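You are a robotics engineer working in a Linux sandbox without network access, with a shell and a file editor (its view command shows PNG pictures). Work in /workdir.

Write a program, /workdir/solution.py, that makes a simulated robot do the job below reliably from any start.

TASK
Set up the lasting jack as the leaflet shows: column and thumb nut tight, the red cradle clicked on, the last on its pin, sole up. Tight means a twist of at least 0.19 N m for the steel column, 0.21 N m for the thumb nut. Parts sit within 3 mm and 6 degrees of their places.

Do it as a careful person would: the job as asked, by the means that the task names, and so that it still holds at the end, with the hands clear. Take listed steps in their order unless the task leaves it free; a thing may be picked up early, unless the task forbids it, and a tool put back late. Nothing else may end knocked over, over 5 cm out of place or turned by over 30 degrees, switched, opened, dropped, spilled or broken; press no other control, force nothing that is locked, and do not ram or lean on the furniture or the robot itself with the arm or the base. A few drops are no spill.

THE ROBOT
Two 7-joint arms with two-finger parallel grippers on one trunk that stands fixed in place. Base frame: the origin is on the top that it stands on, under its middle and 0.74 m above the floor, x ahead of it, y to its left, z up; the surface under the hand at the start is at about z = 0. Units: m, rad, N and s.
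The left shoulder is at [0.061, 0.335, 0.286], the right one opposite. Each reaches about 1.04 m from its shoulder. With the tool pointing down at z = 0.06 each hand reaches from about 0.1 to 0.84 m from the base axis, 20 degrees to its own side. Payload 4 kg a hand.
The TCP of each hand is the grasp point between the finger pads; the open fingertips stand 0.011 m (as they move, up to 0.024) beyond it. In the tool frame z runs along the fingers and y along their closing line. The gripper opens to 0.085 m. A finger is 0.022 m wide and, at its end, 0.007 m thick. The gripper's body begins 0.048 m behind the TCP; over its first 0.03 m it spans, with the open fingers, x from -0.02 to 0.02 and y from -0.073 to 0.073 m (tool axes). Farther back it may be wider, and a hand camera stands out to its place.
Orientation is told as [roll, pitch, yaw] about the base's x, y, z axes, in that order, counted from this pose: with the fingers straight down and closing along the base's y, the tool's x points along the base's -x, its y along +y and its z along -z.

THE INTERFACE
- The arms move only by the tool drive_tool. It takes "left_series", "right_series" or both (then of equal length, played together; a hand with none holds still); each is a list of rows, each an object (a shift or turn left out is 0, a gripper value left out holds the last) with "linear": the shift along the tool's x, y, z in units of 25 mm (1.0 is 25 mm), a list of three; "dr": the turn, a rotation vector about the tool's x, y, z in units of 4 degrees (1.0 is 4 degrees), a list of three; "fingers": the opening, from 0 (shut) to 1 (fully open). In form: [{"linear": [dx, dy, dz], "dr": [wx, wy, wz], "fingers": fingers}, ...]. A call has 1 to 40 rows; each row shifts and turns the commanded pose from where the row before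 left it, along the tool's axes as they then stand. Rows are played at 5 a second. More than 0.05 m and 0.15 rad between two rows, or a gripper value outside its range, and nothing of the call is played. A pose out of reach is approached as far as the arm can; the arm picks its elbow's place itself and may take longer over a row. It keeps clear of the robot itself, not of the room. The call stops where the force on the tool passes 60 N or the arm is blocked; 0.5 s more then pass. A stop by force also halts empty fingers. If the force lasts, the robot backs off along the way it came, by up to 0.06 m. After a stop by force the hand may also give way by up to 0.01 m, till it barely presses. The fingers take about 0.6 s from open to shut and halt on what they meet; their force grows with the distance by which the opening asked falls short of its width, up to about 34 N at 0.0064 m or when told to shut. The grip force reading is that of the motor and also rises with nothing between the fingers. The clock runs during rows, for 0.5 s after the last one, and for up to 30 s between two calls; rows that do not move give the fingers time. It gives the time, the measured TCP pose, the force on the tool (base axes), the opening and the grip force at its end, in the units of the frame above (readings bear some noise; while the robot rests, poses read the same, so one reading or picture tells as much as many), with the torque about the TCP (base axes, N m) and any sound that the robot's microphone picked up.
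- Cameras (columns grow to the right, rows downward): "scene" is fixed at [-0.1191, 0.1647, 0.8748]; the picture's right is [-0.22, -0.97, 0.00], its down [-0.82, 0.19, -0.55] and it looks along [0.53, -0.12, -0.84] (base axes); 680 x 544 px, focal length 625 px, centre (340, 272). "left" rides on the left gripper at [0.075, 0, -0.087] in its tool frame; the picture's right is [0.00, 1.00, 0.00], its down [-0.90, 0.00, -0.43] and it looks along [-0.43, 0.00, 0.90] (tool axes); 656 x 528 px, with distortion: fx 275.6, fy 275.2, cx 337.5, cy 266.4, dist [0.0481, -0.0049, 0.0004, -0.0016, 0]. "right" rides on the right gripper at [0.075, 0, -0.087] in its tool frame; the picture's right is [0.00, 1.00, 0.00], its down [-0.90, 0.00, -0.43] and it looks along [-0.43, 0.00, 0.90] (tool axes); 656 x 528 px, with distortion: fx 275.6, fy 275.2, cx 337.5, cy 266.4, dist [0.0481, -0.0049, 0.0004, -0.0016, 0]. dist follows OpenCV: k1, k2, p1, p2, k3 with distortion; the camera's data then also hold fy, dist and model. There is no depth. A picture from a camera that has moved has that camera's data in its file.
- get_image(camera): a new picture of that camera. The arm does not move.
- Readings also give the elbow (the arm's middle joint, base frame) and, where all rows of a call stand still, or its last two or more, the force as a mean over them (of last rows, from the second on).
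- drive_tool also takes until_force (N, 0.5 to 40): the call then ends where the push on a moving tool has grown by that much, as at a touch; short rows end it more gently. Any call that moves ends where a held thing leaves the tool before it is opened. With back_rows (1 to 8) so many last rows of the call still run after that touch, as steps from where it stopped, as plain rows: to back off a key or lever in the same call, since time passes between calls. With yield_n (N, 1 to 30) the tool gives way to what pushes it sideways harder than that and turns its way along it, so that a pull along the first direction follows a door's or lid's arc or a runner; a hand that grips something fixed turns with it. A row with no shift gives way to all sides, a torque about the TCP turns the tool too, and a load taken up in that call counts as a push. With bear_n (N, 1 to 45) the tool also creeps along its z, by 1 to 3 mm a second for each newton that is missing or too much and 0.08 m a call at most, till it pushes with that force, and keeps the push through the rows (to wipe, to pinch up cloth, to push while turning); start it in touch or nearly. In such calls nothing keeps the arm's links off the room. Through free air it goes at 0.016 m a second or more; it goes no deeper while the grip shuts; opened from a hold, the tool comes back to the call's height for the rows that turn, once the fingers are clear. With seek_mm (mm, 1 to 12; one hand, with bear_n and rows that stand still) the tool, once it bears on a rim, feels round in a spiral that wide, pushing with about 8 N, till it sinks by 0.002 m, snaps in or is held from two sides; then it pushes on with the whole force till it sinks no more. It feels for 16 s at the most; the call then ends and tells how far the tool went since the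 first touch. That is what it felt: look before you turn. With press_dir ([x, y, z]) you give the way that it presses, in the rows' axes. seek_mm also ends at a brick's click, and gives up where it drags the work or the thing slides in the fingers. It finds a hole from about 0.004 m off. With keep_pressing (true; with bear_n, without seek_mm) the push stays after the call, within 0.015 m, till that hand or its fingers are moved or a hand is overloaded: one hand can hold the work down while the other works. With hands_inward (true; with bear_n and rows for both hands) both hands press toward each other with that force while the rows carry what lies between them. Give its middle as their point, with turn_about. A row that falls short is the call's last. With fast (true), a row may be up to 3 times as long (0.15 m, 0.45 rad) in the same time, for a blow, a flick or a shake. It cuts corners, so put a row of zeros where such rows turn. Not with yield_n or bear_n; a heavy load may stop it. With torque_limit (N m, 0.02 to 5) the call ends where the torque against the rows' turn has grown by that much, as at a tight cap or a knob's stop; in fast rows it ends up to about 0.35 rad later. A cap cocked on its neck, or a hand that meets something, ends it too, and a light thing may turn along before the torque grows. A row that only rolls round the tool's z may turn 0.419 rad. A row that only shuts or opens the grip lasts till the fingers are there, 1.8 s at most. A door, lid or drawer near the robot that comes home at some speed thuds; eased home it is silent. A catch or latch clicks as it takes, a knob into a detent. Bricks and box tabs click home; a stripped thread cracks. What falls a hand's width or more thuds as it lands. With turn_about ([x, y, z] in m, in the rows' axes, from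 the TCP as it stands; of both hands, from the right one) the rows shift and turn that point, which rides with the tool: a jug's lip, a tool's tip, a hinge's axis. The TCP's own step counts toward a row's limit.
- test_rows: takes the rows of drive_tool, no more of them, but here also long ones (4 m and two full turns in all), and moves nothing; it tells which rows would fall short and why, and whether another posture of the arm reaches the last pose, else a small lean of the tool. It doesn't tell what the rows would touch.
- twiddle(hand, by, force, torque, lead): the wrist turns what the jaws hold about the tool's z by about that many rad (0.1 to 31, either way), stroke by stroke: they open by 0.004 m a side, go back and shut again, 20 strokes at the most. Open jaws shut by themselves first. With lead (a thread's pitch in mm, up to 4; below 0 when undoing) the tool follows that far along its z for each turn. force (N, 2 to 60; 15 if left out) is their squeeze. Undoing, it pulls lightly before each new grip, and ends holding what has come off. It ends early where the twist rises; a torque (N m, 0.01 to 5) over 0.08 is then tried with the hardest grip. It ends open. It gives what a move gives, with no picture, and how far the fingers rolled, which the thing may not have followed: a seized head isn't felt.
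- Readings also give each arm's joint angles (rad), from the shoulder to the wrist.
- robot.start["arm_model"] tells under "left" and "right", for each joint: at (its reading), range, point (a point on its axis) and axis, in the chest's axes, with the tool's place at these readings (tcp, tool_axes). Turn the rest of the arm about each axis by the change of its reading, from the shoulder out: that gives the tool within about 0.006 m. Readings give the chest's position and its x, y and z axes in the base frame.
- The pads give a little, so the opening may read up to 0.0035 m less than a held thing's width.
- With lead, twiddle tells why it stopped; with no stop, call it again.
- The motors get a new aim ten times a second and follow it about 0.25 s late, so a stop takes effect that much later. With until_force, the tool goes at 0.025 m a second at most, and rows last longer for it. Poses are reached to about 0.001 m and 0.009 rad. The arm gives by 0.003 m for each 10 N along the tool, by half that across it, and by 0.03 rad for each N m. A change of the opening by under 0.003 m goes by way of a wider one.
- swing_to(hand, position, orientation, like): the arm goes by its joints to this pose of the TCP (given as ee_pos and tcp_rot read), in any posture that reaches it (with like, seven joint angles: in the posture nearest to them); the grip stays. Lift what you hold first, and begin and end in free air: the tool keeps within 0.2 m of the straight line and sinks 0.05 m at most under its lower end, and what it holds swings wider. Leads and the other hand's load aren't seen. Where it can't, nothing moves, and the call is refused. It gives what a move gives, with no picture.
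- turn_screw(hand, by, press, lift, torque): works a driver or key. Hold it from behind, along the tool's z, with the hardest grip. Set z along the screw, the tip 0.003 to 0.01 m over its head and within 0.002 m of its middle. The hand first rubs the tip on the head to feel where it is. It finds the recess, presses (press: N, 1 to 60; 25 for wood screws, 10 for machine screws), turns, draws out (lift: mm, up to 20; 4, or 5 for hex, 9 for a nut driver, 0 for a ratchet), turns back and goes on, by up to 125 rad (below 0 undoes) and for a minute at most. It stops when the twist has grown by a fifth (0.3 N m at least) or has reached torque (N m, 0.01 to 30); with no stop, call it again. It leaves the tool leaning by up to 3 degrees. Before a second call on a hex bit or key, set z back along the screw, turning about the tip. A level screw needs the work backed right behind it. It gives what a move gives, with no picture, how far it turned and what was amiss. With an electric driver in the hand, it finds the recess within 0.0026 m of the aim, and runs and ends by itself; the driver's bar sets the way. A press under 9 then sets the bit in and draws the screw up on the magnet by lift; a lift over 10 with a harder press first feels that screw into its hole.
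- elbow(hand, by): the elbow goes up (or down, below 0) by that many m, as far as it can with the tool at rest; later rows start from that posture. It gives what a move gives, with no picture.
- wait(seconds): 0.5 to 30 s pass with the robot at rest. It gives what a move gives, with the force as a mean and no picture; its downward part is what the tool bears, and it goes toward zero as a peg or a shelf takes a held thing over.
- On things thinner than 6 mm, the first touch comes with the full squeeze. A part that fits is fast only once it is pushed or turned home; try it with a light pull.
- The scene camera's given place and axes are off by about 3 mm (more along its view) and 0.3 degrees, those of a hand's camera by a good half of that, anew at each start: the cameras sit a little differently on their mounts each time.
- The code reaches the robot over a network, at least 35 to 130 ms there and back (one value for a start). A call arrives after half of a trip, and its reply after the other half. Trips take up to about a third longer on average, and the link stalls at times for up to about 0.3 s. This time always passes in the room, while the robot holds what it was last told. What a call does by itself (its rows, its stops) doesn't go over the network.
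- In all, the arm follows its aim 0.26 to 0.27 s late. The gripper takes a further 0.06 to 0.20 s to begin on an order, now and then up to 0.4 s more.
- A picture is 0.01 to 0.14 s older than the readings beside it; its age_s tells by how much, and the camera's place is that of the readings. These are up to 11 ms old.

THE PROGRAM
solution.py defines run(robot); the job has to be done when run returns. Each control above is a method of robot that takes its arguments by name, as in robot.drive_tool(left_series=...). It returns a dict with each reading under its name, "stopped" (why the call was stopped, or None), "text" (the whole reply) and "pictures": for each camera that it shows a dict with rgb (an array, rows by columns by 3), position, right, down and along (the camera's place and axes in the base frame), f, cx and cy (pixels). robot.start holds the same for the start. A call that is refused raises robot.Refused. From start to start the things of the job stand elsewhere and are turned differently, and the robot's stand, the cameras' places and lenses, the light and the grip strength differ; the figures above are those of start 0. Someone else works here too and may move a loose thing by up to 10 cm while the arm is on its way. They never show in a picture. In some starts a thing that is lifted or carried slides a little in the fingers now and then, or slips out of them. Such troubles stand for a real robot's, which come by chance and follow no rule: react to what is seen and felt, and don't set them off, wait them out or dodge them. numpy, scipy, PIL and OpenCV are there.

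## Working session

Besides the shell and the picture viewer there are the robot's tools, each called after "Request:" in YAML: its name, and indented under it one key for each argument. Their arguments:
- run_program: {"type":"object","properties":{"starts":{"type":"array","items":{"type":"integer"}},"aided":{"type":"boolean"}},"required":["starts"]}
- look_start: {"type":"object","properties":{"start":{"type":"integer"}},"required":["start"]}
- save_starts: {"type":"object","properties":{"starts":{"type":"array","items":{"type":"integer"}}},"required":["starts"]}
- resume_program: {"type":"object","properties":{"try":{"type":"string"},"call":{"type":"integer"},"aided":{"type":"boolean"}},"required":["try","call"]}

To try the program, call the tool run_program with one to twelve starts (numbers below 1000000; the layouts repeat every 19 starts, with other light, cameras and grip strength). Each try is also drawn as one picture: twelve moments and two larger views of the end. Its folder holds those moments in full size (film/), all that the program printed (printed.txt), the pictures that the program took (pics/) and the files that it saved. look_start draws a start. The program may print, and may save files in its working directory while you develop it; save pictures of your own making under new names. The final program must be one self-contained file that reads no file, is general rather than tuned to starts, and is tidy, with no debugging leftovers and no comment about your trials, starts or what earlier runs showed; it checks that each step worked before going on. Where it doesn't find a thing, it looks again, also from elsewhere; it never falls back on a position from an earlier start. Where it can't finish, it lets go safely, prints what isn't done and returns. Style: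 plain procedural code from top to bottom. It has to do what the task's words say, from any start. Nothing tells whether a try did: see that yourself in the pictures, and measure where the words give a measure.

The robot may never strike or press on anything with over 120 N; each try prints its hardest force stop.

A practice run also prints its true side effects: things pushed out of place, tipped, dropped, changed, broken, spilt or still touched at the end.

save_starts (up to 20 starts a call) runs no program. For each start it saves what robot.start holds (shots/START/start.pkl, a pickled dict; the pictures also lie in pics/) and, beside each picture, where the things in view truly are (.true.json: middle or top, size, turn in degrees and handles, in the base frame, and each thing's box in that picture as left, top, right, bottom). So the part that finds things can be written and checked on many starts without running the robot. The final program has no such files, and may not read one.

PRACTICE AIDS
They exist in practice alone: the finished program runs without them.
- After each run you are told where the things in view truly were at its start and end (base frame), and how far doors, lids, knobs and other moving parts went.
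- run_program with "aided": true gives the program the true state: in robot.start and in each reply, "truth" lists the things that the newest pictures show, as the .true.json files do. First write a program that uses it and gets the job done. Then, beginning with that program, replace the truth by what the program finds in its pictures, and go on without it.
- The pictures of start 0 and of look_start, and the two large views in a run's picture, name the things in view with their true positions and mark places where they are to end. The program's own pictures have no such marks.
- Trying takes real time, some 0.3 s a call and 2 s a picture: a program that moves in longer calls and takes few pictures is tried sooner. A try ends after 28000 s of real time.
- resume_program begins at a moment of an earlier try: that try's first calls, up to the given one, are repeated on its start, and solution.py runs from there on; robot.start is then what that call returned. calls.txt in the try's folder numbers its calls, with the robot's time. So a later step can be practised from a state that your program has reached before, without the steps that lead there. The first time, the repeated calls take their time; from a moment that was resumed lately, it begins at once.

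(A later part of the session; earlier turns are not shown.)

```bash
cd /workdir; cat src/c_see.py
```

```text
# ---------------------------------------------------------------- pictures

CAMERA_AT = np.array([0.075, 0.0, -0.087])
CAMERA_AXES = pose(turn=(0, -np.arctan2(0.4305, 0.9026), 0)) @ spin(np.pi / 2)


def take_picture(camera):
    """A picture with its camera's data, with the parts of it that the robot hides marked."""
    if camera in HANDS:
        drive(camera, [{}] * 2)
    given = call("get_image", camera=camera)["pictures"][camera]
    axes = squared_up(np.column_stack([given["right"], given["down"], given["along"]]))
    place = pose(given["position"], axes)
    if camera in HANDS:
        place[:3, 3] = tool(camera)[:3, 3] + axes @ CAMERA_AXES[:3, :3].T @ CAMERA_AT
    rgb = cv2.GaussianBlur(given["rgb"].astype(np.float32), (0, 0), 0.7) + 4
    picture = dict(camera=camera, place=place, rgb=rgb, maps={}, bend=np.array(given.get("dist", np.zeros(5))),
                   focal=np.array([given["f"], given.get("fy", given["f"])]),
                   middle=np.array([given["cx"], given["cy"]]))

    red, green, blue = cv2.split(np.log(rgb[::4, ::4]))
    woody = (np.abs(red - green - 0.3) < 0.16) & (np.abs(green - blue - 0.36) < 0.2) & (green > 3.7)
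    if woody.mean() > 0.15 or (camera, "wood") not in ROOM:
        ROOM[camera, "wood"] = np.median(rgb[::4, ::4][woody], 0) if woody.any() else np.array([125, 96, 70])
    picture["wood"] = ROOM[camera, "wood"]

    hidden = picture["hidden"] = np.zeros(rgb.shape[:2], np.uint8)
    balls = np.vstack([stand_balls()] + [limb_balls(forward(hand, joints(hand))[1]) for hand in HANDS])
    local = apply(inverse(place), balls[:, :3])
    for point, radius in zip(local, balls[:, 3]):
        if point[2] > 0.3 * np.linalg.norm(point):
            cover(picture, point + 1.08 * radius * GLOBE)
    for hand in HANDS:
        for box, half, padding in hand_boxes(opening(hand)):
            cover(picture, apply(inverse(place) @ tool(hand) @ box, LATTICE * (np.array(half) + 0.7 * padding)))
    if "leaflet" in WHERE and not HELD:
        hide_leaflet(picture)
    return picture


LATTICE = np.reshape(np.meshgrid(*[np.linspace(-1, 1, 7)] * 3), (3, -1)).T
SQUARE = LATTICE[LATTICE[:, 2] == 0, :2]
GLOBE = unit(LATTICE[np.abs(LATTICE).max(1) == 1][::3])


def cover(picture, local):
    """Marks as hidden what lies within the outline of these points (in the camera's frame)."""
    local = local[(local[:, 2] > 0.4 * np.linalg.norm(local, axis=1)) & (local[:, 2] > 0.012)]
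    if len(local) > 2:
        cv2.fillConvexPoly(picture["hidden"], cv2.convexHull(pixels(picture, local).round().astype(np.int32)), 1)


def camera_pose(picture):
    return picture["place"] @ MOUNT.get(picture["camera"], np.eye(4))


def pixels(picture, local):
    """Where points of the camera's frame appear."""
    depth = np.maximum(local[..., 2], 0.3 * np.linalg.norm(local, axis=-1))
    x, y = local[..., 0] / depth, local[..., 1] / depth
    k1, k2, p1, p2, k3 = picture["bend"]
    r2 = x * x + y * y
    grow = 1 + r2 * (k1 + r2 * (k2 + r2 * k3))
    bent = [x * grow + 2 * p1 * x * y + p2 * (r2 + 2 * x * x), y * grow + p1 * (r2 + 2 * y * y) + 2 * p2 * x * y]
    return np.stack(bent, -1) * picture["focal"] + picture["middle"]


def seen_at(picture, pixel, height):
    """The point at this height that a pixel shows, or None."""
    flat = cv2.undistortPoints(np.reshape((pixel - picture["middle"]) / picture["focal"], (1, 1, 2)),
                               np.eye(3), picture["bend"]).ravel()
    C = camera_pose(picture)
    ray = C[:3, :3] @ np.r_[flat, 1]
    return C[:3, 3] + ray * (height - C[2, 3]) / ray[2] if ray[2] < -0.2 else None


def sample(image, at, outside=0.0):
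    flat = np.reshape(at, (-1, at.shape[-2], 2)).astype(np.float32)
    if not flat.size:
        return np.zeros(at.shape[:-1] + image.shape[2:], np.float32)
    values = cv2.remap(image, flat, None, cv2.INTER_LINEAR, borderValue=outside)
    return values.reshape(at.shape[:-1] + image.shape[2:])


def shown(picture, at):
    return sample(picture["hidden"], at, outside=1) == 0


def ramp(value, low, high):
    return np.clip((value - low) / (high - low), 0, 1)


def colour_map(picture, colour):
    """How much each pixel looks like a material, judged against the bench's wood."""
    if colour not in picture["maps"]:
        red, light, blue = cv2.split(np.log(picture["rgb"] / picture["wood"]).astype(np.float32))
        redder, yellower = red - light, light - blue
        colder = -redder - yellower
        picture["maps"][colour] = {
            "wood": lambda: ramp(np.abs(redder), 0.2, 0.1) * ramp(np.abs(yellower), 0.3, 0.15),
            "pine": lambda: ramp(light - cv2.blur(light, (15, 15)), -0.15, -0.4) * ramp(np.abs(redder), 0.3, 0.2),
            "green": lambda: ramp(redder, -0.15, -0.3) * ramp(yellower, -0.05, 0.2),
            "red": lambda: ramp(redder, 0.2, 0.5) * ramp(yellower, 0.3, 0.1),
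            "brass": lambda: ramp(yellower - 0.8 * redder, 0.12, 0.35) * ramp(redder, -0.27, -0.17),
            "blue": lambda: ramp(colder, 0.65, 0.85),
            "steel": lambda: ramp(colder, 0.22, 0.42) * ramp(colder, 0.85, 0.7) * ramp(light, -0.8, -0.5),
            "black": lambda: ramp(colder, 0.85, 0.72) * np.maximum(ramp(light, -0.1, -0.35) * ramp(colder, 0.15, 0.35),
                                                                   ramp(light, -0.9, -1.25) * ramp(colder, -0.35, -0.2)),
        }[colour]()
    return picture["maps"][colour]


# ---------------------------------------------------------------- matching a model to pictures

def unhidden(model, points, eye, front):
    """Which points the model's own faces leave in sight of the eye."""
    corners = model["corners"][front]
    u_side, v_side, to_eye = corners[:, 1] - corners[:, 0], corners[:, 2] - corners[:, 0], eye - corners[:, 0]
    rays = points - eye
    det = rays @ np.cross(v_side, u_side).T + 1e-30
    lever = np.cross(to_eye, u_side)
    u, v = rays @ np.cross(v_side, to_eye).T / det, rays @ lever.T / det
    along = (v_side * lever).sum(1) / det
    limit = 1 - 0.0007 / np.linalg.norm(rays, axis=1)
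    return ~((u >= 0) & (v >= 0) & (u + v <= 1) & (along > 0) & (along < limit[:, None])).any(1)


def outline(model, picture, placed):
    """The edge samples in sight when the model stands at `placed` in the camera's frame.

    Gives their numbers, pixels and normals in the picture, and which faces are turned to the camera.
    """
    eye = inverse(placed)[:3, 3]
    front = (model["normals"] * (eye - model["corners"][:, 0])).sum(1) > 0
    one, two = front[model["pair"].T]
    index = np.flatnonzero((one != two) | (one & model["crease"]))
    index = index[unhidden(model, model["edge"][index], eye, front)]
    at = pixels(picture, apply(placed, model["edge"][index]))
    along = unit(pixels(picture, apply(placed, model["edge"][index] + 1e-4 * model["tangent"][index])) - at)
    return index, at, np.c_[-along[:, 1], along[:, 0]], front


def edge_offsets(picture, at, normals, reach):
    """How far along its normal each point is from the likeliest edge, and how clear that edge is."""
    steps = np.arange(-reach - 1, reach + 1.01, 0.5)
    profile = sample(picture["rgb"], at[:, None] + normals[:, None] * steps[:, None]) / picture["wood"][1]
    slope = np.linalg.norm(profile[:, 2:] - profile[:, :-2], axis=2)
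    steps = steps[2:-2]
    peak = (slope[:, 1:-1] >= slope[:, :-2]) & (slope[:, 1:-1] >= slope[:, 2:])
    best = np.argmax(np.sqrt(slope[:, 1:-1]) * peak * np.exp(-(steps / reach) ** 2), 1)
    row = np.arange(len(at))
    before, top, after = slope[row, best], slope[row, best + 1], slope[row, best + 2]
    nudge = np.clip(0.5 * (before - after) / np.minimum(before - 2 * top + after, -1e-9), -0.5, 0.5)
    return steps[best] + 0.5 * nudge, ramp(top * peak[row, best], 0.03, 0.11)


def fit_edges(name, pictures, placed, spread, reaches):
    """The values x that lay the model's edges on those of the pictures.

    placed(x, picture) is the model's pose in the camera's frame; x is expected within `spread` of zero.
    """
    model, spread = MODEL[name], np.array(spread, float)
    x = np.zeros(len(spread))
    for reach in reaches:
        slopes, misses, weights = [], [], []
        for picture in pictures:
            index, at, normals, _ = outline(model, picture, placed(x, picture))
            keep = shown(picture, at + 2 * normals) & shown(picture, at - 2 * normals)
            if keep.sum() < 5:
                continue
            points, at, normals = model["edge"][index[keep]], at[keep], normals[keep]
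            offsets, clear = edge_offsets(picture, at, normals, reach)
            moved = [pixels(picture, apply(placed(x + step, picture), points)) for step in 1e-5 * np.eye(len(x))]
            slopes.append(((np.array(moved) - at) * normals).sum(2).T / 1e-5)
            misses.append(offsets)
            weights.append(clear * (0.2 if picture["camera"] == "scene" else 1))
        if not slopes:
            break
        J, miss, weight = np.vstack(slopes), np.concatenate(misses), np.concatenate(weights)
        step = np.zeros(len(x))
        for scale in (1.0, 0.5, 0.3, 0.3):
            w = weight / (1 + ((miss - J @ step) / (scale * reach)) ** 2) / reach
            step = np.linalg.solve(J.T * w @ J + np.diag(spread ** -2.0), J.T * w @ miss - x / spread ** 2)
        x = x + step
    return x


ON_BENCH = (0.02, 0.02, 1e-5, 1e-5, 1e-5, 0.2)
LOOSE = (0.01, 0.01, 0.004, 0.08, 0.08, 0.1)


def refine(name, T, pictures, spread=ON_BENCH, reaches=(5, 3, 2, 1.5), axes=np.eye(3)):
    """The pose near T that fits the pictures best; `spread` is its freedom along and about the axes."""
    pivot = pose(centre(name, T), axes)

    def moved(x):
        return pivot @ pose(x[:3], x[3:]) @ inverse(pivot) @ T

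    fitted = moved(fit_edges(name, pictures, lambda x, p: inverse(camera_pose(p)) @ moved(x), spread, reaches))
    return fitted @ spin(-turn_between(T, fitted)[2]) if MODEL[name]["round"] else fitted


def probes(name, T, picture):
    """Pixels that should have the part's colour, pixels beside them that should not, and its edges."""
    model = MODEL[name]
    placed = inverse(camera_pose(picture)) @ T
    index, at, normals, front = outline(model, picture, placed)
    # Upright steel faces mirror the bench, so only those turned upward show the steel's colour.
    painted = front & ((model["normals"] @ T[2, :3] > 0.4) | (model["colour"] != "steel"))
    skin = model["skin"][painted[model["on_face"]]][:150]
    skin = skin[unhidden(model, skin, inverse(placed)[:3, 3], front)]
    one, two = painted[model["pair"][index].T]
    beside = (at + normals * np.where(one, 2.5, -2.5)[:, None])[one != two]
    return pixels(picture, apply(placed, skin)), beside, at, normals


def colour_match(name, picture, inside, beside):
    """How well the colours agree with the probes; these may be stacked for many shifts."""
    image = colour_map(picture, MODEL[name]["colour"])
    means = []
    for at, doubt in ((inside, 0.0), (beside, 0.5)):
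        free = shown(picture, at)
        means.append(((sample(image, at) * free).sum(-1) + 3 * doubt) / (free.sum(-1) + 3))
    return means[0] * (1 - means[1])


def agreement(name, T, pictures):
    """How well the pictures bear out this pose, from 0 to 1."""
    total, weight = 0.0, 1e-9
    for picture in pictures:
        inside, beside, at, normals = probes(name, T, picture)
        free = shown(picture, at)
        if free.sum() < max(10, 0.25 * len(at)):
            continue
        offsets, clear = edge_offsets(picture, at[free], normals[free], 2.5)
        edges = np.mean(clear * ramp(np.abs(offsets), 1.8, 0.7))
        colours = edges if name == "holder" else colour_match(name, picture, inside, beside)
        share = free.mean() ** 2 / gap(camera_pose(picture), T) ** 2
        total, weight = total + share * np.sqrt(edges * colours), weight + share
    return total / weight


def best_fit(name, T, pictures, spread=ON_BENCH, axes=np.eye(3)):
    """Refines the pose and tries jumps from there, as edges can lock onto their neighbours; gives pose and worth."""
    def fitted(start):
        result = refine(name, start, pictures, spread, (7, 5, 3, 2, 1.5), axes)
        return result, agreement(name, result, pictures)

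    best = fitted(T)
    jumps = [pose(size * axes[:, k]) for k in range(3) if spread[k] > 0.003 for size in (0.007, -0.007)]
    for _ in range(3):
        if best[1] > 0.72:
            break
        other = max((fitted(jump @ best[0]) for jump in jumps), key=lambda f: f[1])
        if other[1] < best[1] + 0.03:
            break
        best = other
    return best


def best_views(point, pictures, count):
    """The pictures that show the place from nearest."""
    ring = point + 0.015 * GLOBE[::6]
    rated = [(shown(p, pixels(p, apply(inverse(camera_pose(p)), ring))).mean()
              / np.linalg.norm(camera_pose(p)[:3, 3] - point), i) for i, p in enumerate(pictures)]
    return [pictures[i] for worth, i in sorted(rated, reverse=True)[:count] if worth > 0.5]


def resting_poses(name):
    """The ways in which the part can lie on a flat top, the one it was set out in first."""
    model = MODEL[name]
    facets = ConvexHull(model["vertices"]).equations
    heights = -(facets[:, :3] @ model["centre"] + facets[:, 3])
    feet = model["centre"] + facets[:, :3] * heights[:, None]
    stable = (feet @ facets[:, :3].T + facets[:, 3]).max(1) < 2e-5
    poses, downs = [np.eye(4)], [-UP, UP] if name == "spacer" else [-UP]
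    for facet in facets[stable][np.argsort(heights[stable])]:
        n = facet[:3]
        if all(abs(n[2] - m[2]) > 0.1 if model["round"] else n @ m < 0.95 for m in downs):
            downs.append(n)
            axis = np.cross(n, -UP) if n[2] < 0.999 else np.array([1.0, 0, 0])
            poses.append(pose((0, 0, -facet[3]), unit(axis) * np.arccos(np.clip(-n[2], -1, 1))))
    return poses


def on_bench(point, border=0.0):
    if "bench" not in ROOM:
        return True
    local = apply(inverse(WHERE["plate"]), point)[..., :2]
    return np.all((local > ROOM["bench"][0] + border) & (local < ROOM["bench"][1] - border), axis=-1)


def patches(name, pictures):
    """Patches that have the part's colour and about its size: the two clearest at each place."""
    model, found = MODEL[name], []
    for picture in pictures:
        mask = (colour_map(picture, model["colour"]) > 0.5) & (picture["hidden"] == 0)
        _, _, stats, middles = cv2.connectedComponentsWithStats(mask.astype(np.uint8))
        for (left, top, width, height, area), middle in zip(stats[1:], middles[1:]):
            point = seen_at(picture, middle, 0.015) if area > 8 else None
            if point is None or not on_bench(point, -0.03):
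                continue
            scale = np.linalg.norm(point - camera_pose(picture)[:3, 3]) / picture["focal"][0]
            share = np.sqrt(area) * scale / model["size"]
            # The holder has the bench's colour; it gives itself away by its small dark hole.
            if 0.12 < share < 1.5 and (name != "holder" or share < 0.28 and area > 0.36 * max(width, height) ** 2):
                whole = shown(picture, (left - 2, top - 2) + (SQUARE + 1) / 2 * (width + 3, height + 3)).mean()
                found.append((whole ** 4 * np.sqrt(area), point, picture, middle))
    chosen = []
    for patch in sorted(found, key=lambda f: -f[0]):
        if sum(np.linalg.norm(patch[1] - other[1]) < 0.02 + 0.2 * model["size"] for other in chosen) < 2:
            chosen.append(patch)
    return [(picture, middle) for _, _, picture, middle in chosen]


def over_plate(point, border):
    return bool(np.all(np.abs(apply(inverse(WHERE["plate"]), point)[:2]) < PLATE_HALF + border))


def guesses(name, picture, middle, rest):
    """Rough poses in which the part, resting so on the bench or on the plate, would make this patch; best first."""
    model, found = MODEL[name], []
    plain = model["round"] and abs(rest[2, 2]) > 0.99
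    for yaw in [0] if plain else np.arange(0, np.pi / 2 if name == "holder" else 2 * np.pi, np.pi / 12):
        T = spin(yaw) @ rest
        up = model["normals"][model["on_face"]] @ T[2, :3] > (0.4 if model["colour"] == "steel" else -0.3)
        heart = apply(T, model["skin"][up].mean(0))
        point = seen_at(picture, middle, heart[2] + PLATE_TOP)
        if name == "plate" or not over_plate(point, 0.003):
            point = seen_at(picture, middle, heart[2])
        T = pose(point - heart) @ T
        shift = np.zeros(2)
        if name == "holder":
            worth = agreement(name, T, [picture])
        else:
            inside, beside, at, _ = probes(name, T, picture)
            for share in (0.2, 0.05):
                shifts = shift + SQUARE * share * np.ptp(at, axis=0).max()
                worths = colour_match(name, picture, inside + shifts[:, None], beside + shifts[:, None])
                worth, shift = worths.max(), shifts[worths.argmax()]
        moved = seen_at(picture, middle + shift, point[2])
        if moved is not None and worth > 0.15:
            found.append((worth, pose(moved - point) @ T))
    return [T for _, T in sorted(found, key=lambda f: -f[0])]


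def find(name, pictures, rests=(np.eye(4),), spread=ON_BENCH):
    """Searches the pictures for a part; gives its likeliest pose and how well that agrees."""
    def views_of(T):
        return best_views(centre(name, T), pictures, 3)

    def promise(T):
        if name == "holder":
            return agreement(name, T, views_of(T))
        return np.mean([colour_match(name, p, *probes(name, T, p)[:2]) for p in views_of(T)] or [0])

    fitted, places = [], patches(name, pictures)
    for rest in rests:
        rough = [T for picture, middle in places for T in guesses(name, picture, middle, rest)[:4]
                 if not taken(name, centre(name, T))]
        for T in sorted(rough, key=promise, reverse=True)[:10 if len(rests) == 1 else 4]:
            fitted.append(refine(name, T, views_of(T), ON_BENCH, (7, 5, 3, 2)))
    fitted = sorted(fitted, key=lambda T: agreement(name, T, views_of(T)), reverse=True)[:3]
    if fitted and name in ("plate", "slide", "last"):
        middle = pose(apply(fitted[0], MODEL[name]["boxes"][0][0][:3, 3]))
        fitted.append(middle @ spin(np.pi) @ inverse(middle) @ fitted[0])
    return max((best_fit(name, T, views_of(T), spread) for T in fitted), key=lambda f: f[1], default=(None, 0.0))


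def taken(name, point):
    """Whether the robot's stand or another part is known to fill this place."""
    balls = [stand_balls()] + [[np.r_[centre(other, T), 0.02]]
                               for other, T in WHERE.items() if other not in (name, "plate")]
    balls = np.vstack(balls)
    return np.any(np.linalg.norm(balls[:, :3] - point, axis=1) < balls[:, 3])


# ---------------------------------------------------------------- the bench

def hide_leaflet(picture):
    corners = MODEL["leaflet"]["cloud"] * (1.02, 1.04, 1.02)
    cover(picture, apply(inverse(camera_pose(picture)) @ WHERE["leaflet"], corners))


def map_bench(pictures):
    """Finds the bench's edges, the leaflet and the wall behind it from where wood is seen; tells whether it did."""
    cell, plate = 0.005, WHERE["plate"]
    ticks = np.arange(-1, 1.001, cell)
    grid = apply(plate, np.stack(np.meshgrid(ticks, ticks, [0.0]), -1)[:, :, 0])
    wood = np.zeros(grid.shape[:2], np.float32)
    for picture in pictures:
        at = pixels(picture, apply(inverse(camera_pose(picture)), grid))
        wood = np.maximum(wood, sample(colour_map(picture, "wood"), at) * shown(picture, at))
    solid = cv2.morphologyEx((wood > 0.9).astype(np.uint8), cv2.MORPH_OPEN, np.ones((7, 7)))
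    _, labels, stats, _ = cv2.connectedComponentsWithStats(solid)
    top = labels == 1 + np.argmax(stats[1:, 4])
    spans = [ticks[top.sum(axis) * cell > 0.2] for axis in (0, 1)]
    ROOM["bench"] = np.array([[span[0] for span in spans], [span[-1] for span in spans]])

    x, y = np.meshgrid(*[np.arange(-55, 56) * cell] * 2)
    best = (-np.inf, None)
    for yaw in np.radians(np.arange(-60, 61, 3)):
        across, deep = np.abs(x * np.cos(yaw) + y * np.sin(yaw)), y * np.cos(yaw) - x * np.sin(yaw)
        foot = (across < 0.21) & (deep > -0.096) & (deep < -0.03)
        front = (across < 0.21) & (deep < -0.096) & (deep > -0.13)
        sides = (across > 0.21) & (across < 0.245) & (deep > -0.096) & (deep < -0.03)
        fit = cv2.filter2D(wood, -1, (front / front.sum() + sides / sides.sum()) / 2 - foot / foot.sum())
        row, column = np.unravel_index(fit.argmax(), fit.shape)
        if fit.max() > best[0]:
            best = (fit.max(), plate @ pose((ticks[column], ticks[row], 0), (0, 0, yaw)))
    if best[0] < 0.55:
        return False
    WHERE["leaflet"] = refine("leaflet", best[1], pictures, (0.01, 0.01, 1e-5, 1e-5, 1e-5, 0.04))
    for picture in pictures:
        hide_leaflet(picture)
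    wall = -plate[:3, 1]
    ROOM["planes"] = np.array([np.r_[UP, 0], np.r_[wall, ROOM["bench"][1, 1] - wall @ plate[:3, 3]]])
    return True
```

```bash
cd /workdir; cat src/d_look.py src/e_plan.py
```

```text
# ---------------------------------------------------------------- looking around

SURE = 0.36  # the agreement from which on a pose is believed
SIGHT = unit(np.array([-0.2, 0.0, 1.0]))  # in the tool frame: the middle of the view past the fingers


def leaning(azimuth, tilt, yaw):
    """A tool orientation: pointing down at this yaw, then tilted to point toward the azimuth."""
    return pose(turn=tilt * np.array([np.sin(azimuth), -np.cos(azimuth), 0])) @ spin(yaw) @ DOWN


ORIENTATIONS = [leaning(azimuth, tilt, yaw) for tilt in (0, 0.45, 0.9)
                for azimuth in np.arange(8 if tilt else 1) * np.pi / 4 for yaw in np.arange(12) * np.pi / 6]


def apart(A, B):
    """The angle between two orientations."""
    return np.arccos(np.clip((np.trace(A[:3, :3].T @ B[:3, :3]) - 1) / 2, -1, 1))


def ready(hand):
    """Opens this hand and gets the other arm out of the way, unless that holds a part."""
    if OTHER[hand] not in HELD:
        park(OTHER[hand])
    if opening(hand) < OPEN - 0.003:
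        set_fingers(hand, OPEN)


def parked_arm(hand):
    return arm_balls(hand, PARKED, OPEN)


def look(hand, target, distance, cost):
    """A list with a picture of the target from the cheapest orientation that is free to take, if there is one."""
    balls = obstacles(hand, other_arm=None if OTHER[hand] in HELD else parked_arm(OTHER[hand]))
    packed = pack(hand_boxes(OPEN))
    screens = balls[(np.linalg.norm(balls[:, :3] - target, axis=1) > 0.05) & (balls[:, 2] > 0.05)]
    for R in sorted(ORIENTATIONS, key=cost):
        sight = R[:3, :3] @ SIGHT
        T = pose(target - distance * sight) @ R @ pose(-CAMERA_AT)
        along = np.clip((target - screens[:, :3]) @ sight, 0, distance)
        if (np.linalg.norm(target - along[:, None] * sight - screens[:, :3], axis=1) - screens[:, 3]).min() < 0.015:
            continue
        for q in postures(hand, T, (0.0, 0.3, -0.3)):
            if T[2, 3] > 0.14 and arm_gap(hand, q, packed, balls) > 0.03:
                ready(hand)
                travel(hand, q)
                return [take_picture(hand)]
    return []


def look_again(target, distance, earlier):
    """A picture of the target from a direction unlike those of the earlier ones."""
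    sights = [unit(target - camera_pose(picture)[:3, 3]) for picture in earlier]

    def remoteness(hand):
        return (np.linalg.norm(target[:2] - ARM[hand]["shoulder"][:2])
                + 0.25 * (np.abs(joints(hand) - PARKED).max() < 0.15))

    for hand in sorted(HANDS, key=remoteness):
        pictures = look(hand, target, distance, lambda R: 0.3 * apart(R, tool(hand)) + 2 * R[2, 2] + sum(
            8 * max(0, 0.6 - np.linalg.norm(R[:3, :3] @ SIGHT - sight)) for sight in sights))
        if pictures:
            return pictures
    return []


def look_at_load(holder):
    """A list with a picture of a held part by the other hand, taken across the holder's own line of sight."""
    hand, T = OTHER[holder], tool(holder)
    target = centre(HELD[holder]["name"], held_pose(holder))
    own = unit(target - apply(T, CAMERA_AT))
    # The fingers hide a small part from their two sides.
    hiding = T[:3, 1] * (MODEL[HELD[holder]["name"]]["size"] < 0.1)
    return look(hand, target, 0.24, lambda R: abs(R[:3, :3] @ SIGHT @ own) + 0.6 * abs(R[:3, :3] @ SIGHT @ hiding)
                + 0.1 * apart(R, tool(hand)))


def overview(hand, shift=0.0):
    """Pictures of the whole bench from this hand, taken from well above all that can stand on it."""
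    ready(hand)
    pictures = []
    for eye, azimuth, tilt, yaw in (((0.48, 0.20, 0.50), -0.13, 0.64, np.pi), ((0.45, 0.14, 0.48), -0.5, 0.17, np.pi),
                                    ((0.30, 0.14, 0.50), -2.3, 0.15, np.pi), ((0.30, 0.27, 0.50), 1.6, 0.5, 4.2)):
        side = SIDE[hand]
        T = pose((eye[0] - shift, side * (eye[1] - shift), eye[2])) @ leaning(side * azimuth, tilt, side * yaw)
        for q in postures(hand, T @ pose(-CAMERA_AT)):
            travel(hand, q)
            pictures.append(take_picture(hand))
            break
    return pictures


def calibrate(pictures):
    """Fits the plate's pose and the cameras' mounts together."""
    cameras = HANDS + ("scene",)

    def mount(x, camera):
        return pose(*x[3 + 6 * cameras.index(camera):][:6].reshape(2, 3))

    def plate(x):
        return WHERE["plate"] @ pose((x[0], x[1], 0), (0, 0, x[2]))

    spread = np.r_[0.005, 0.005, 0.03, np.repeat([0.002, 0.003, 0.002, 0.003, 0.004, 0.006], 3)]
    x = fit_edges("plate", pictures, lambda x, p: inverse(p["place"] @ mount(x, p["camera"])) @ plate(x),
                  spread, (8, 5, 3, 2, 1.5, 1.5))
    WHERE["plate"] = plate(x)
    MOUNT.update({camera: mount(x, camera) for camera in cameras})


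def find_workplace():
    """Finds the plate, the leaflet and the bench's edges and calibrates the cameras; gives the pictures taken."""
    park("left")
    pictures = [take_picture("scene")]
    for shift in (0.0, 0.06, -0.04):
        pictures += overview("right", shift) + overview("left", shift)
        T, worth = find("plate", pictures)
        if worth < 0.3:
            continue
        WHERE["plate"] = T
        if not map_bench(pictures):
            continue
        heading, close = np.arctan2(T[1, 0], T[0, 0]), []
        for hand in HANDS:
            for distance, tilt, yaw in ((0.27, 0, -np.pi / 2), (0.3, 0.45, np.pi), (0.27, 0, np.pi / 2)):
                wanted = leaning(-SIDE[hand] * np.pi / 2, tilt, heading + yaw)
                close += look(hand, apply(T, PLATE_TOP * UP), distance, lambda R: apart(R, wanted))
        pictures += close
        calibrate(pictures)
        if agreement("plate", WHERE["plate"], close) > SURE:
            return pictures
        MOUNT.clear()
    raise Trouble("the plate and the leaflet were not both found")


def survey():
    """Finds out where everything stands."""
    for hand in HANDS:
        glide(hand, raised(tool(hand), max(0.0, 0.36 - tool(hand)[2, 3])), 0.04)
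    pictures = find_workplace()
    for name in ("last", "cradle", "slide", "column", "nut", "pin", "spacer", "holder"):
        T, worth = find(name, pictures)
        if worth > SURE:
            WHERE[name] = T
        elif name in ORDER:
            MISSING[name] = (WHERE["plate"] if T is None else T)[:3, 3]


def lose(name):
    MISSING[name] = centre(name, WHERE.pop(name)) * (1, 1, 0)


def in_full_view(name, picture):
    """Whether the picture shows the part's place from near by, with nothing in front of it."""
    view, distance = inverse(camera_pose(picture)), gap(camera_pose(picture), WHERE[name])
    at = pixels(picture, apply(view @ WHERE[name], MODEL[name]["cloud"]))
    others = np.vstack([apply(view @ T, MODEL[other]["cloud"]) for other, T in WHERE.items() if other != name])
    others = pixels(picture, others[np.linalg.norm(others, axis=1) < distance])
    covered = np.all((others > at.min(0)) & (others < at.max(0)), axis=1).any()
    return distance < 0.45 and shown(picture, at).mean() > 0.9 and not covered


def review(pictures, but):
    """Notes the loose parts that the pictures no longer show at their places."""
    for name in ORDER:
        if name in WHERE and name not in DONE and name != but and len(SETBACKS) < 4:
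            matches = [colour_match(name, picture, *probes(name, WHERE[name], picture)[:2])
                       for picture in pictures if in_full_view(name, picture)]
            if matches and max(matches) < 0.1:
                lose(name)


def on_its_way(name, pictures):
    """The part's likeliest pose on the line along which it is fitted, and how well that agrees."""
    views, best = best_views(centre(name, seat(name)), pictures, 3), (seat(name), 0.0)
    for height in np.arange(0, ENTRY[name] + 0.002, 0.004):
        T = refine(name, raised(seat(name), height), views, (4e-4, 4e-4, 0.004, 0.005, 0.005, 0.03), (3, 2, 1.5))
        worth = agreement(name, T, views)
        if worth > best[1] + 0.04:
            best = (T, worth)
    return best


def search(name):
    """Looks for a part where it was last known, from several sides, and then all over the bench."""
    rests, pictures, near = resting_poses(name), [], MISSING[name]
    for stage in range(9):
        if stage in (4, 6):
            pictures += overview(HANDS[stage == 6], 0.03)
        else:
            pictures += look_again(near + 0.02 * UP, 0.4 if stage == 2 else 0.3, pictures[-3:])
        T, worth = max(find(name, pictures, rests), on_its_way(name, pictures), key=lambda f: f[1])
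        if worth < 0.22:
            continue
        near = centre(name, T) * (1, 1, 0)
        views = [p for p in best_views(centre(name, T), pictures, 3) if gap(camera_pose(p), T) < 0.45]
        if len(views) > 1:
            level, free = best_fit(name, T, views), best_fit(name, T, views, LOOSE)
            T, worth = free if free[1] > level[1] + 0.06 else level
            if worth > (0.5 if stage < 3 else SURE):
                WHERE[name] = T
                del MISSING[name]
                review(pictures, name)
                return
    raise Trouble(f"the {name} was not found")


# ---------------------------------------------------------------- planning grasps

# Where a part can be gripped (mm): the point between the pads, the axis they close along (None: any
# across a round part), its width there, how far the fingertips go past the point, and a cost.
# Grips that cost less than 1 also serve for fitting the part.
GRIPS = {
    "column": [((0, 0, 60), None, 33, 13, 0), ((0, 0, 40), None, 32, 12, 1), ((0, 0, 27), None, 32, 12, 1)],
    "pin": [((0, 0, 41), None, 9.4, 10.5, 0), ((0, 0, 8), None, 11.4, 6, 1), ((0, 0, 24), None, 25, 5, 1.5)],
    "slide": [((-35, 0, 92), 0, 18, 12, 0), ((-35, 0, 92), 1, 18, 12, 0.9), ((-35, 0, 45), 1, 18, 8, 1.5),
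              ((-35, 0, 45), 0, 18, 8, 1.5), ((-5, 0, 5), 1, 30, 4, 2), ((-5, 0, 5), 2, 10, 10, 2)],
    "spacer": [((0, 0, 4.5), None, 26, 3, 0), ((0, 0, 4.5), 2, 9, 8, 3)],
    "nut": [((0, 0, 12), None, 32, 7, 0), ((0, 0, 9), 2, 18, 8, 3)],
    "cradle": [((0, 0, 9), 0, 22, 7, 0), ((0, 0, 11), 1, 58, 7, 0.9), ((0, 23, 10), 0, 22, 5, 2),
               ((0, -23, 10), 0, 22, 5, 2), ((0, 0, 8), 2, 16, 8, 2)],
    "last": [((-16, 0, 9), 1, 55, 9, 0), ((-44, 0.4, 9), 1, 54, 9, 0.3), ((36, 0.8, 9), 1, 66, 8, 2),
             ((-30, 0, 33), 2, 66, 12, 1), ((-52, 0, 33), 2, 66, 12, 1), ((46, 1.4, 15), 2, 31, 12, 2)],
}
TILTS = ((0, 0.1, -0.1, 0.2, -0.2), (0.35, -0.35), (0.5, -0.5, 0.65, -0.65), (0.8, -0.8), (1.0, -1.0), (1.2, -1.2))
HOVER = 0.09  # how far back from a part the hand waits and looks
PLAY = 0.014  # how much wider than a part the fingers stand beside it


def grips(name, T, tilts=(0,)):
    """Ways to take the part as it lies at T, with the tool tilted by these angles from upright."""
    found, floor = [], apply(T, MODEL[name]["vertices"])[:, 2].min()
    for point, axis, width, past, cost in GRIPS[name]:
        point, width = apply(T, np.array(point) / 1000), width / 1000
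        lever = np.linalg.norm((point - centre(name, T))[:2])
        if axis is not None:
            lines = [T[:3, axis], -T[:3, axis]]
        elif abs(T[2, 2]) > 0.95:
            lines = [(T @ turn)[:3, 1] for turn in symmetries(name)]
        else:
            lines = [side * unit(np.cross(T[:3, 2], UP)) for side in (1, -1)]
        for line, tilt in product(lines, tilts):
            if abs(line[2]) > 0.6:
                continue
            along = pose(turn=tilt * line)[:3, :3] @ unit(line * line[2] - UP)
            if tilt == 0 and abs(along @ T[:3, 2]) > 0.9:
                along = T[:3, 2] * np.sign(along @ T[:3, 2])
            lowest = point[2] - 0.011 * abs(np.cross(line, along)[2]) - (width / 2 + 0.015) * abs(line[2])
            deepest = min(past / 1000, (lowest - floor - 0.0025) / -along[2])
            for reach, extra in ((deepest, 0), (deepest - 0.005, 1.5)):
                if reach > (0.0015 if extra else -0.005 * abs(tilt)):
                    grasp = inverse(T) @ pointing(point + along * (reach - fingertip(width)), along, line)
                    found.append(dict(name=name, grasp=grasp, width=width, fits=cost < 1,
                                      cost=cost + extra + 0.8 * (tilt != 0) + 2 * abs(tilt) + 40 * lever))
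    return found


def spread_for(grip):
    return min(OPEN, grip["width"] + PLAY)


def spread_hand(grip):
    return pack(hand_boxes(spread_for(grip)))


def reach_in(hand, goal, grip, balls, then=()):
    """A posture from which the hand can go straight in to this pose and on, or None."""
    for back in (HOVER, HOVER + 0.05, HOVER - 0.03):
        for q in islice(postures(hand, backed(goal, back)), 3):
            if (arm_gap(hand, q, pack(hand_boxes(OPEN)), balls) > 0.012
                    and drivable(hand, q, [goal, *then], spread_hand(grip), balls, 0.0015) is not None):
                return q
    return None


def effort(hand, q):
    """How awkward a posture is to take; after setbacks, chance has a say, so that other ways get tried."""
    cramped = np.maximum(0, np.abs(q) - (ARM[hand]["range"][:, 1] - 0.25)).sum()
    return (0.25 * np.abs(q - joints(hand)) @ (1, 1, 1, 1, 0.5, 0.5, 0.3) + 0.3 * abs(q[2]) + 3 * cramped
            + 0.4 * RANDOM.random() * max(0, len(SETBACKS) - 1))


def picks(name, T, suits, count, levels=TILTS):
    """Yields ways to lift the part from T with a grip that suits: hand, grip and the posture to begin in."""
    own = as_balls(apply(T, MODEL[name]["cloud"]))
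    balls = {hand: obstacles(hand, (name,), parked_arm(OTHER[hand])) for hand in HANDS}
    for tilts in levels:
        rated = []
        for grip in grips(name, T, tilts):
            goal = T @ grip["grasp"]
            room = box_gap(goal, spread_hand(grip), balls["left"])
            if room > 0.0015 and box_gap(goal, pack(hand_boxes(grip["width"] + 0.004)), own) > 0:
                rated += [(grip["cost"] + effort(hand, q) + 300 * max(0, 0.01 - room), hand, grip)
                          for hand in HANDS for q in islice(postures(hand, goal), 1)]
        ways = ((hand, grip, reach_in(hand, T @ grip["grasp"], grip, balls[hand], [raised(T @ grip["grasp"], 0.04)]))
                for _, hand, grip in sorted(rated, key=lambda r: r[0]) if suits(hand, grip))
        yield from islice((way for way in islice(ways, 24) if way[2] is not None), count)


def remembering(test):
    """A test of a hand with a grip, made to remember its answers; turns of a round part make no difference."""
    known = {}

    def remembered(hand, grip):
        rows = grip["grasp"][2:3] if MODEL[grip["name"]]["round"] else grip["grasp"][:3]
        key = (hand, grip["width"], *np.round(rows * (1, 1, 1, 5), 2).ravel())
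        if key not in known:
            known[key] = bool(test(hand, grip))
        return known[key]

    return remembered


def fitting(hand, grip):
    """How this hand can bring the part it holds so to its seat: the seat, a posture and the stroke for screwing."""
    name, grasp = grip["name"], grip["grasp"]
    if not grip["fits"] or (seat(name) @ grasp)[2, 2] > (-0.99 if name in THREAD else -0.88):
        return None
    balls = obstacles(hand, (name,), parked_arm(OTHER[hand]))
    seats = [seat(name) @ turn for turn in symmetries(name)]
    room = np.array([box_gap(T @ grasp, spread_hand(grip), balls) for T in seats])
    for steps in (8, 6, 5, 4, 3) if name in THREAD else (0,):
        stroke, rated = steps * np.pi / 12, []
        for k, T in enumerate(seats):
            least = room[np.arange(k - steps, k + 1)].min()
            if least > (0.004 if steps else 0.0015):
                rated += [(effort(hand, q) + 300 * max(0, 0.008 - least), k, q)
                          for q in islice(postures(hand, raised(T, ENTRY[name] + 0.04) @ grasp), 2)]
        for _, k, q in sorted(rated, key=lambda r: r[0])[:12]:
            goal = seats[k] @ grasp
            moves = [goal, goal @ spin(stroke / 2), goal @ spin(stroke), backed(goal @ spin(stroke), HOVER)]
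            if drivable(hand, q, moves, spread_hand(grip), balls, 0.0015) is not None:
                return seats[k], q, stroke
    return None


def takes_beside(grip, T):
    """The best grips for the part standing at T which the other hand can take while it is held with this grip."""
    giving = [hand_balls(backed(grip["grasp"], back), grip["width"] + PLAY * share)
              for back, share in ((0, 0), (0, 1), (0.015, 1), (0.04, 1))]

    def clear(take):
        shut = pack(hand_boxes(take["width"]))
        return (all(box_gap(backed(take["grasp"], back), spread_hand(take), giving[0]) > 0.003
                    for back in (0, 0.015, 0.04))
                and all(box_gap(take["grasp"], shut, balls) > 0.003 for balls in giving)
                and box_gap(backed(take["grasp"], HOVER), pack(hand_boxes(OPEN)), giving[0]) > 0.012)

    return [take for take in grips(grip["name"], T) if take["fits"] and clear(take)]


def meeting(giver, grip, takes):
    """Where the other hand can take the part over with one of these grips: both postures and its grip, or None."""
    name, taker, grasp = grip["name"], OTHER[giver], grip["grasp"]
    around = {hand: obstacles(hand, (name,), np.empty((0, 4))) for hand in HANDS}
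    loaded = pack(hand_boxes(grip["width"]) + part_boxes(name, grasp))
    giving, spread = hand_balls(grasp, grip["width"]), pack(hand_boxes(OPEN))
    takes = sorted(takes, key=lambda t: t["cost"] - 100 * box_gap(t["grasp"], pack(hand_boxes(t["width"])), giving))

    def waiting(hand, T):
        return [q for q in islice(postures(hand, backed(T, HOVER)), 1) if arm_gap(hand, q, spread, around[hand]) > 0.025]

    places = product((0.28, 0.37, 0.46), (0, 0.1, -0.1, 0.2, -0.2), (0.21, 0.3, 0.4, 0.5))
    for place in sorted(places, key=lambda p: abs(p[0] - 0.37) + abs(p[1]) + 2 * p[2]) if takes else []:
        rated = []
        for take, roll in product(takes[:3], (0.1, 0.8, -0.8, 1.4, -1.4, 3.0, 2.4, -2.4)):
            # The two tools come from the sides, and from ahead or above where they are not opposed.
            a, b = grasp[:3, 2], take["grasp"][:3, 2]
            across = unit(a - b)
            common = unit(a + b) if a @ b > -0.98 else unit(np.cross(across, grasp[:3, 1]))
            wanted = np.array([0, -SIDE[giver], 0]), np.array([np.sin(roll), 0, -np.cos(roll)])
            T = pointing(place, *wanted) @ inverse(pointing(MODEL[name]["centre"], across, common))
            rated += [(take["cost"] + effort(giver, q) + effort(taker, other), T, q, take)
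                      for q in waiting(giver, T @ grasp) for other in waiting(taker, T @ take["grasp"])]
        for _, T, q, take in sorted(rated, key=lambda r: r[0])[:4]:
            q = drivable(giver, q, [T @ grasp], loaded, obstacles(giver, (name,), parked_arm(taker)), 0.025)
            if q is not None:
                balls = obstacles(taker, (name,), arm_balls(giver, q, grip["width"]))
                q_take = reach_in(taker, T @ take["grasp"], take, balls)
                if q_take is not None:
                    return q, q_take, take
    return None


def free_spots(near, count):
    """Places on the bench with room for any part, the handiest first."""
    balls = np.vstack([stand_balls()] + [as_balls(apply(T, MODEL[n]["cloud"][::3])) for n, T in WHERE.items()])
    balls = balls[balls[:, 2] < 0.3]
    rated, spots = [], []
    for x, y in product(np.arange(0.1, 0.7, 0.03), np.arange(-0.6, 0.61, 0.03)):
        spot = np.array([x, y, 0])
        room = (np.hypot(balls[:, 0] - x, balls[:, 1] - y) - balls[:, 3]).min()
        if room > 0.05 and on_bench(spot, 0.1):
            rated.append((0.3 * np.linalg.norm(spot - near * (1, 1, 0)) + np.hypot(x - 0.36, y)
                          - 4 * min(room, 0.11), spot))
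    for _, spot in sorted(rated, key=lambda r: r[0]):
        if len(spots) < count and all(np.linalg.norm(spot - other) > 0.07 for other in spots):
            spots.append(spot)
    return spots


def release_height(grip, rest):
    """How far above the bench the part, turned to rest in this way, has to be let go for the hand to stay clear."""
    return max(0.0, 0.002 - lowest_point(rest @ grip["grasp"], spread_hand(grip), ROOM["planes"][0]))


def can_rest(grip, rest):
    return release_height(grip, rest) < (0.008 if grip["name"] == "spacer" else 0.0005)


def putting(hand, grip, near, rest, useful=lambda T: True, spots=8):
    """Where this hand can put down the part that it holds so: its pose and a posture, or None."""
    name, grasp = grip["name"], grip["grasp"]
    balls = obstacles(hand, (name,), parked_arm(OTHER[hand]))
    loaded = pack(hand_boxes(spread_for(grip)) + part_boxes(name, grasp))
    for spot in free_spots(near, spots) if can_rest(grip, rest) else []:
        rated = []
        for yaw in np.arange(12) * np.pi / 6:
            T = pose(spot + release_height(grip, rest) * UP) @ spin(yaw) @ pose(-centre(name, rest) * (1, 1, 0)) @ rest
            if box_gap(T @ grasp, loaded, balls) > 0.02:
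                rated += [(effort(hand, q), T, q) for q in islice(postures(hand, raised(T, 0.04) @ grasp), 1)]
        for _, T, q in sorted(rated, key=lambda r: r[0])[:2]:
            moves = [T @ grasp, backed(T @ grasp, HOVER)]
            if drivable(hand, q, moves, spread_hand(grip), balls, 0.0015) is not None and useful(T):
                return T, q
    return None


def lowered(name, T):
    """The pose brought over the origin and down till the part touches the bench."""
    R = pose(turn=T[:3, :3])
    return raised(R, -apply(R, MODEL[name]["vertices"])[:, 2].min())


def plan_for(name):
    """The simplest plan that gets the part on; where it is hemmed in, a plan that moves a neighbour.

    A plan tells the hand, grip and posture with which a part is picked up; under "takes" the grips with
    one of which the other hand takes it over; and under "rest" how it is then put down for another go.
    """
    def fitting_takes(hand, grip):
        return [take for take in takes_beside(grip, seat(name)) if can_fit(OTHER[hand], take)]

    def standing_takes(_, grip):
        return takes_beside(grip, np.eye(4))

    can_fit = remembering(fitting)
    can_pass = remembering(lambda hand, grip: meeting(hand, grip, fitting_takes(hand, grip)))
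    can_right = remembering(lambda hand, grip: meeting(hand, grip, standing_takes(hand, grip)))

    def straight(T):
        """Picking the part up so that it can be fitted as it is held."""
        for hand, grip, q in picks(name, T, can_fit, 1, TILTS[:2]):
            return dict(hand=hand, grip=grip, q=q)

    def passing(T):
        """Passing it to the other hand, which takes it the way it is fitted."""
        for hand, grip, q in picks(name, T, can_pass, 1, TILTS[:3]):
            return dict(hand=hand, grip=grip, q=q, takes=fitting_takes(hand, grip))

    def moving(T):
        """Putting it down the right way up where it is easier to take."""
        useful = passing if name == "last" else straight
        for hand, grip, q in picks(name, T, lambda _, grip: can_rest(grip, np.eye(4)), 2):
            if putting(hand, grip, T[:3, 3], np.eye(4), useful):
                return dict(hand=hand, grip=grip, q=q, rest=np.eye(4), useful=useful)

    def righting(T):
        """Passing it to the other hand, which puts it down the right way up."""
        for hand, grip, q in picks(name, T, can_right, 1, TILTS[:3]) if T[2, 2] < 0.9 else []:
            return dict(hand=hand, grip=grip, q=q, takes=standing_takes(hand, grip), rest=np.eye(4))

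    def clearing(T, part=name):
        """Putting a part down in the open as it lay."""
        for hand, grip, q in picks(part, T, lambda *_: True, 3):
            if putting(hand, grip, T[:3, 3], lowered(part, T)):
                return dict(hand=hand, grip=grip, q=q, rest=lowered(part, T))

    turning = (passing, moving) if name == "last" else (moving, passing)
    for make in (straight, *turning, righting, clearing):
        plan = make(WHERE[name])
        if plan:
            return plan
    distances = {other: np.linalg.norm(centre(other, WHERE[other]) - centre(name, WHERE[name])) - MODEL[other]["size"] / 2
                 for other in ORDER if other in WHERE and other not in DONE and other != name}
    for other in sorted(distances, key=distances.get):
        plan = distances[other] < 0.11 and clearing(WHERE[other], other)
        if plan:
            return plan
    raise Trouble(f"no hand can take the {name} as it lies")
```

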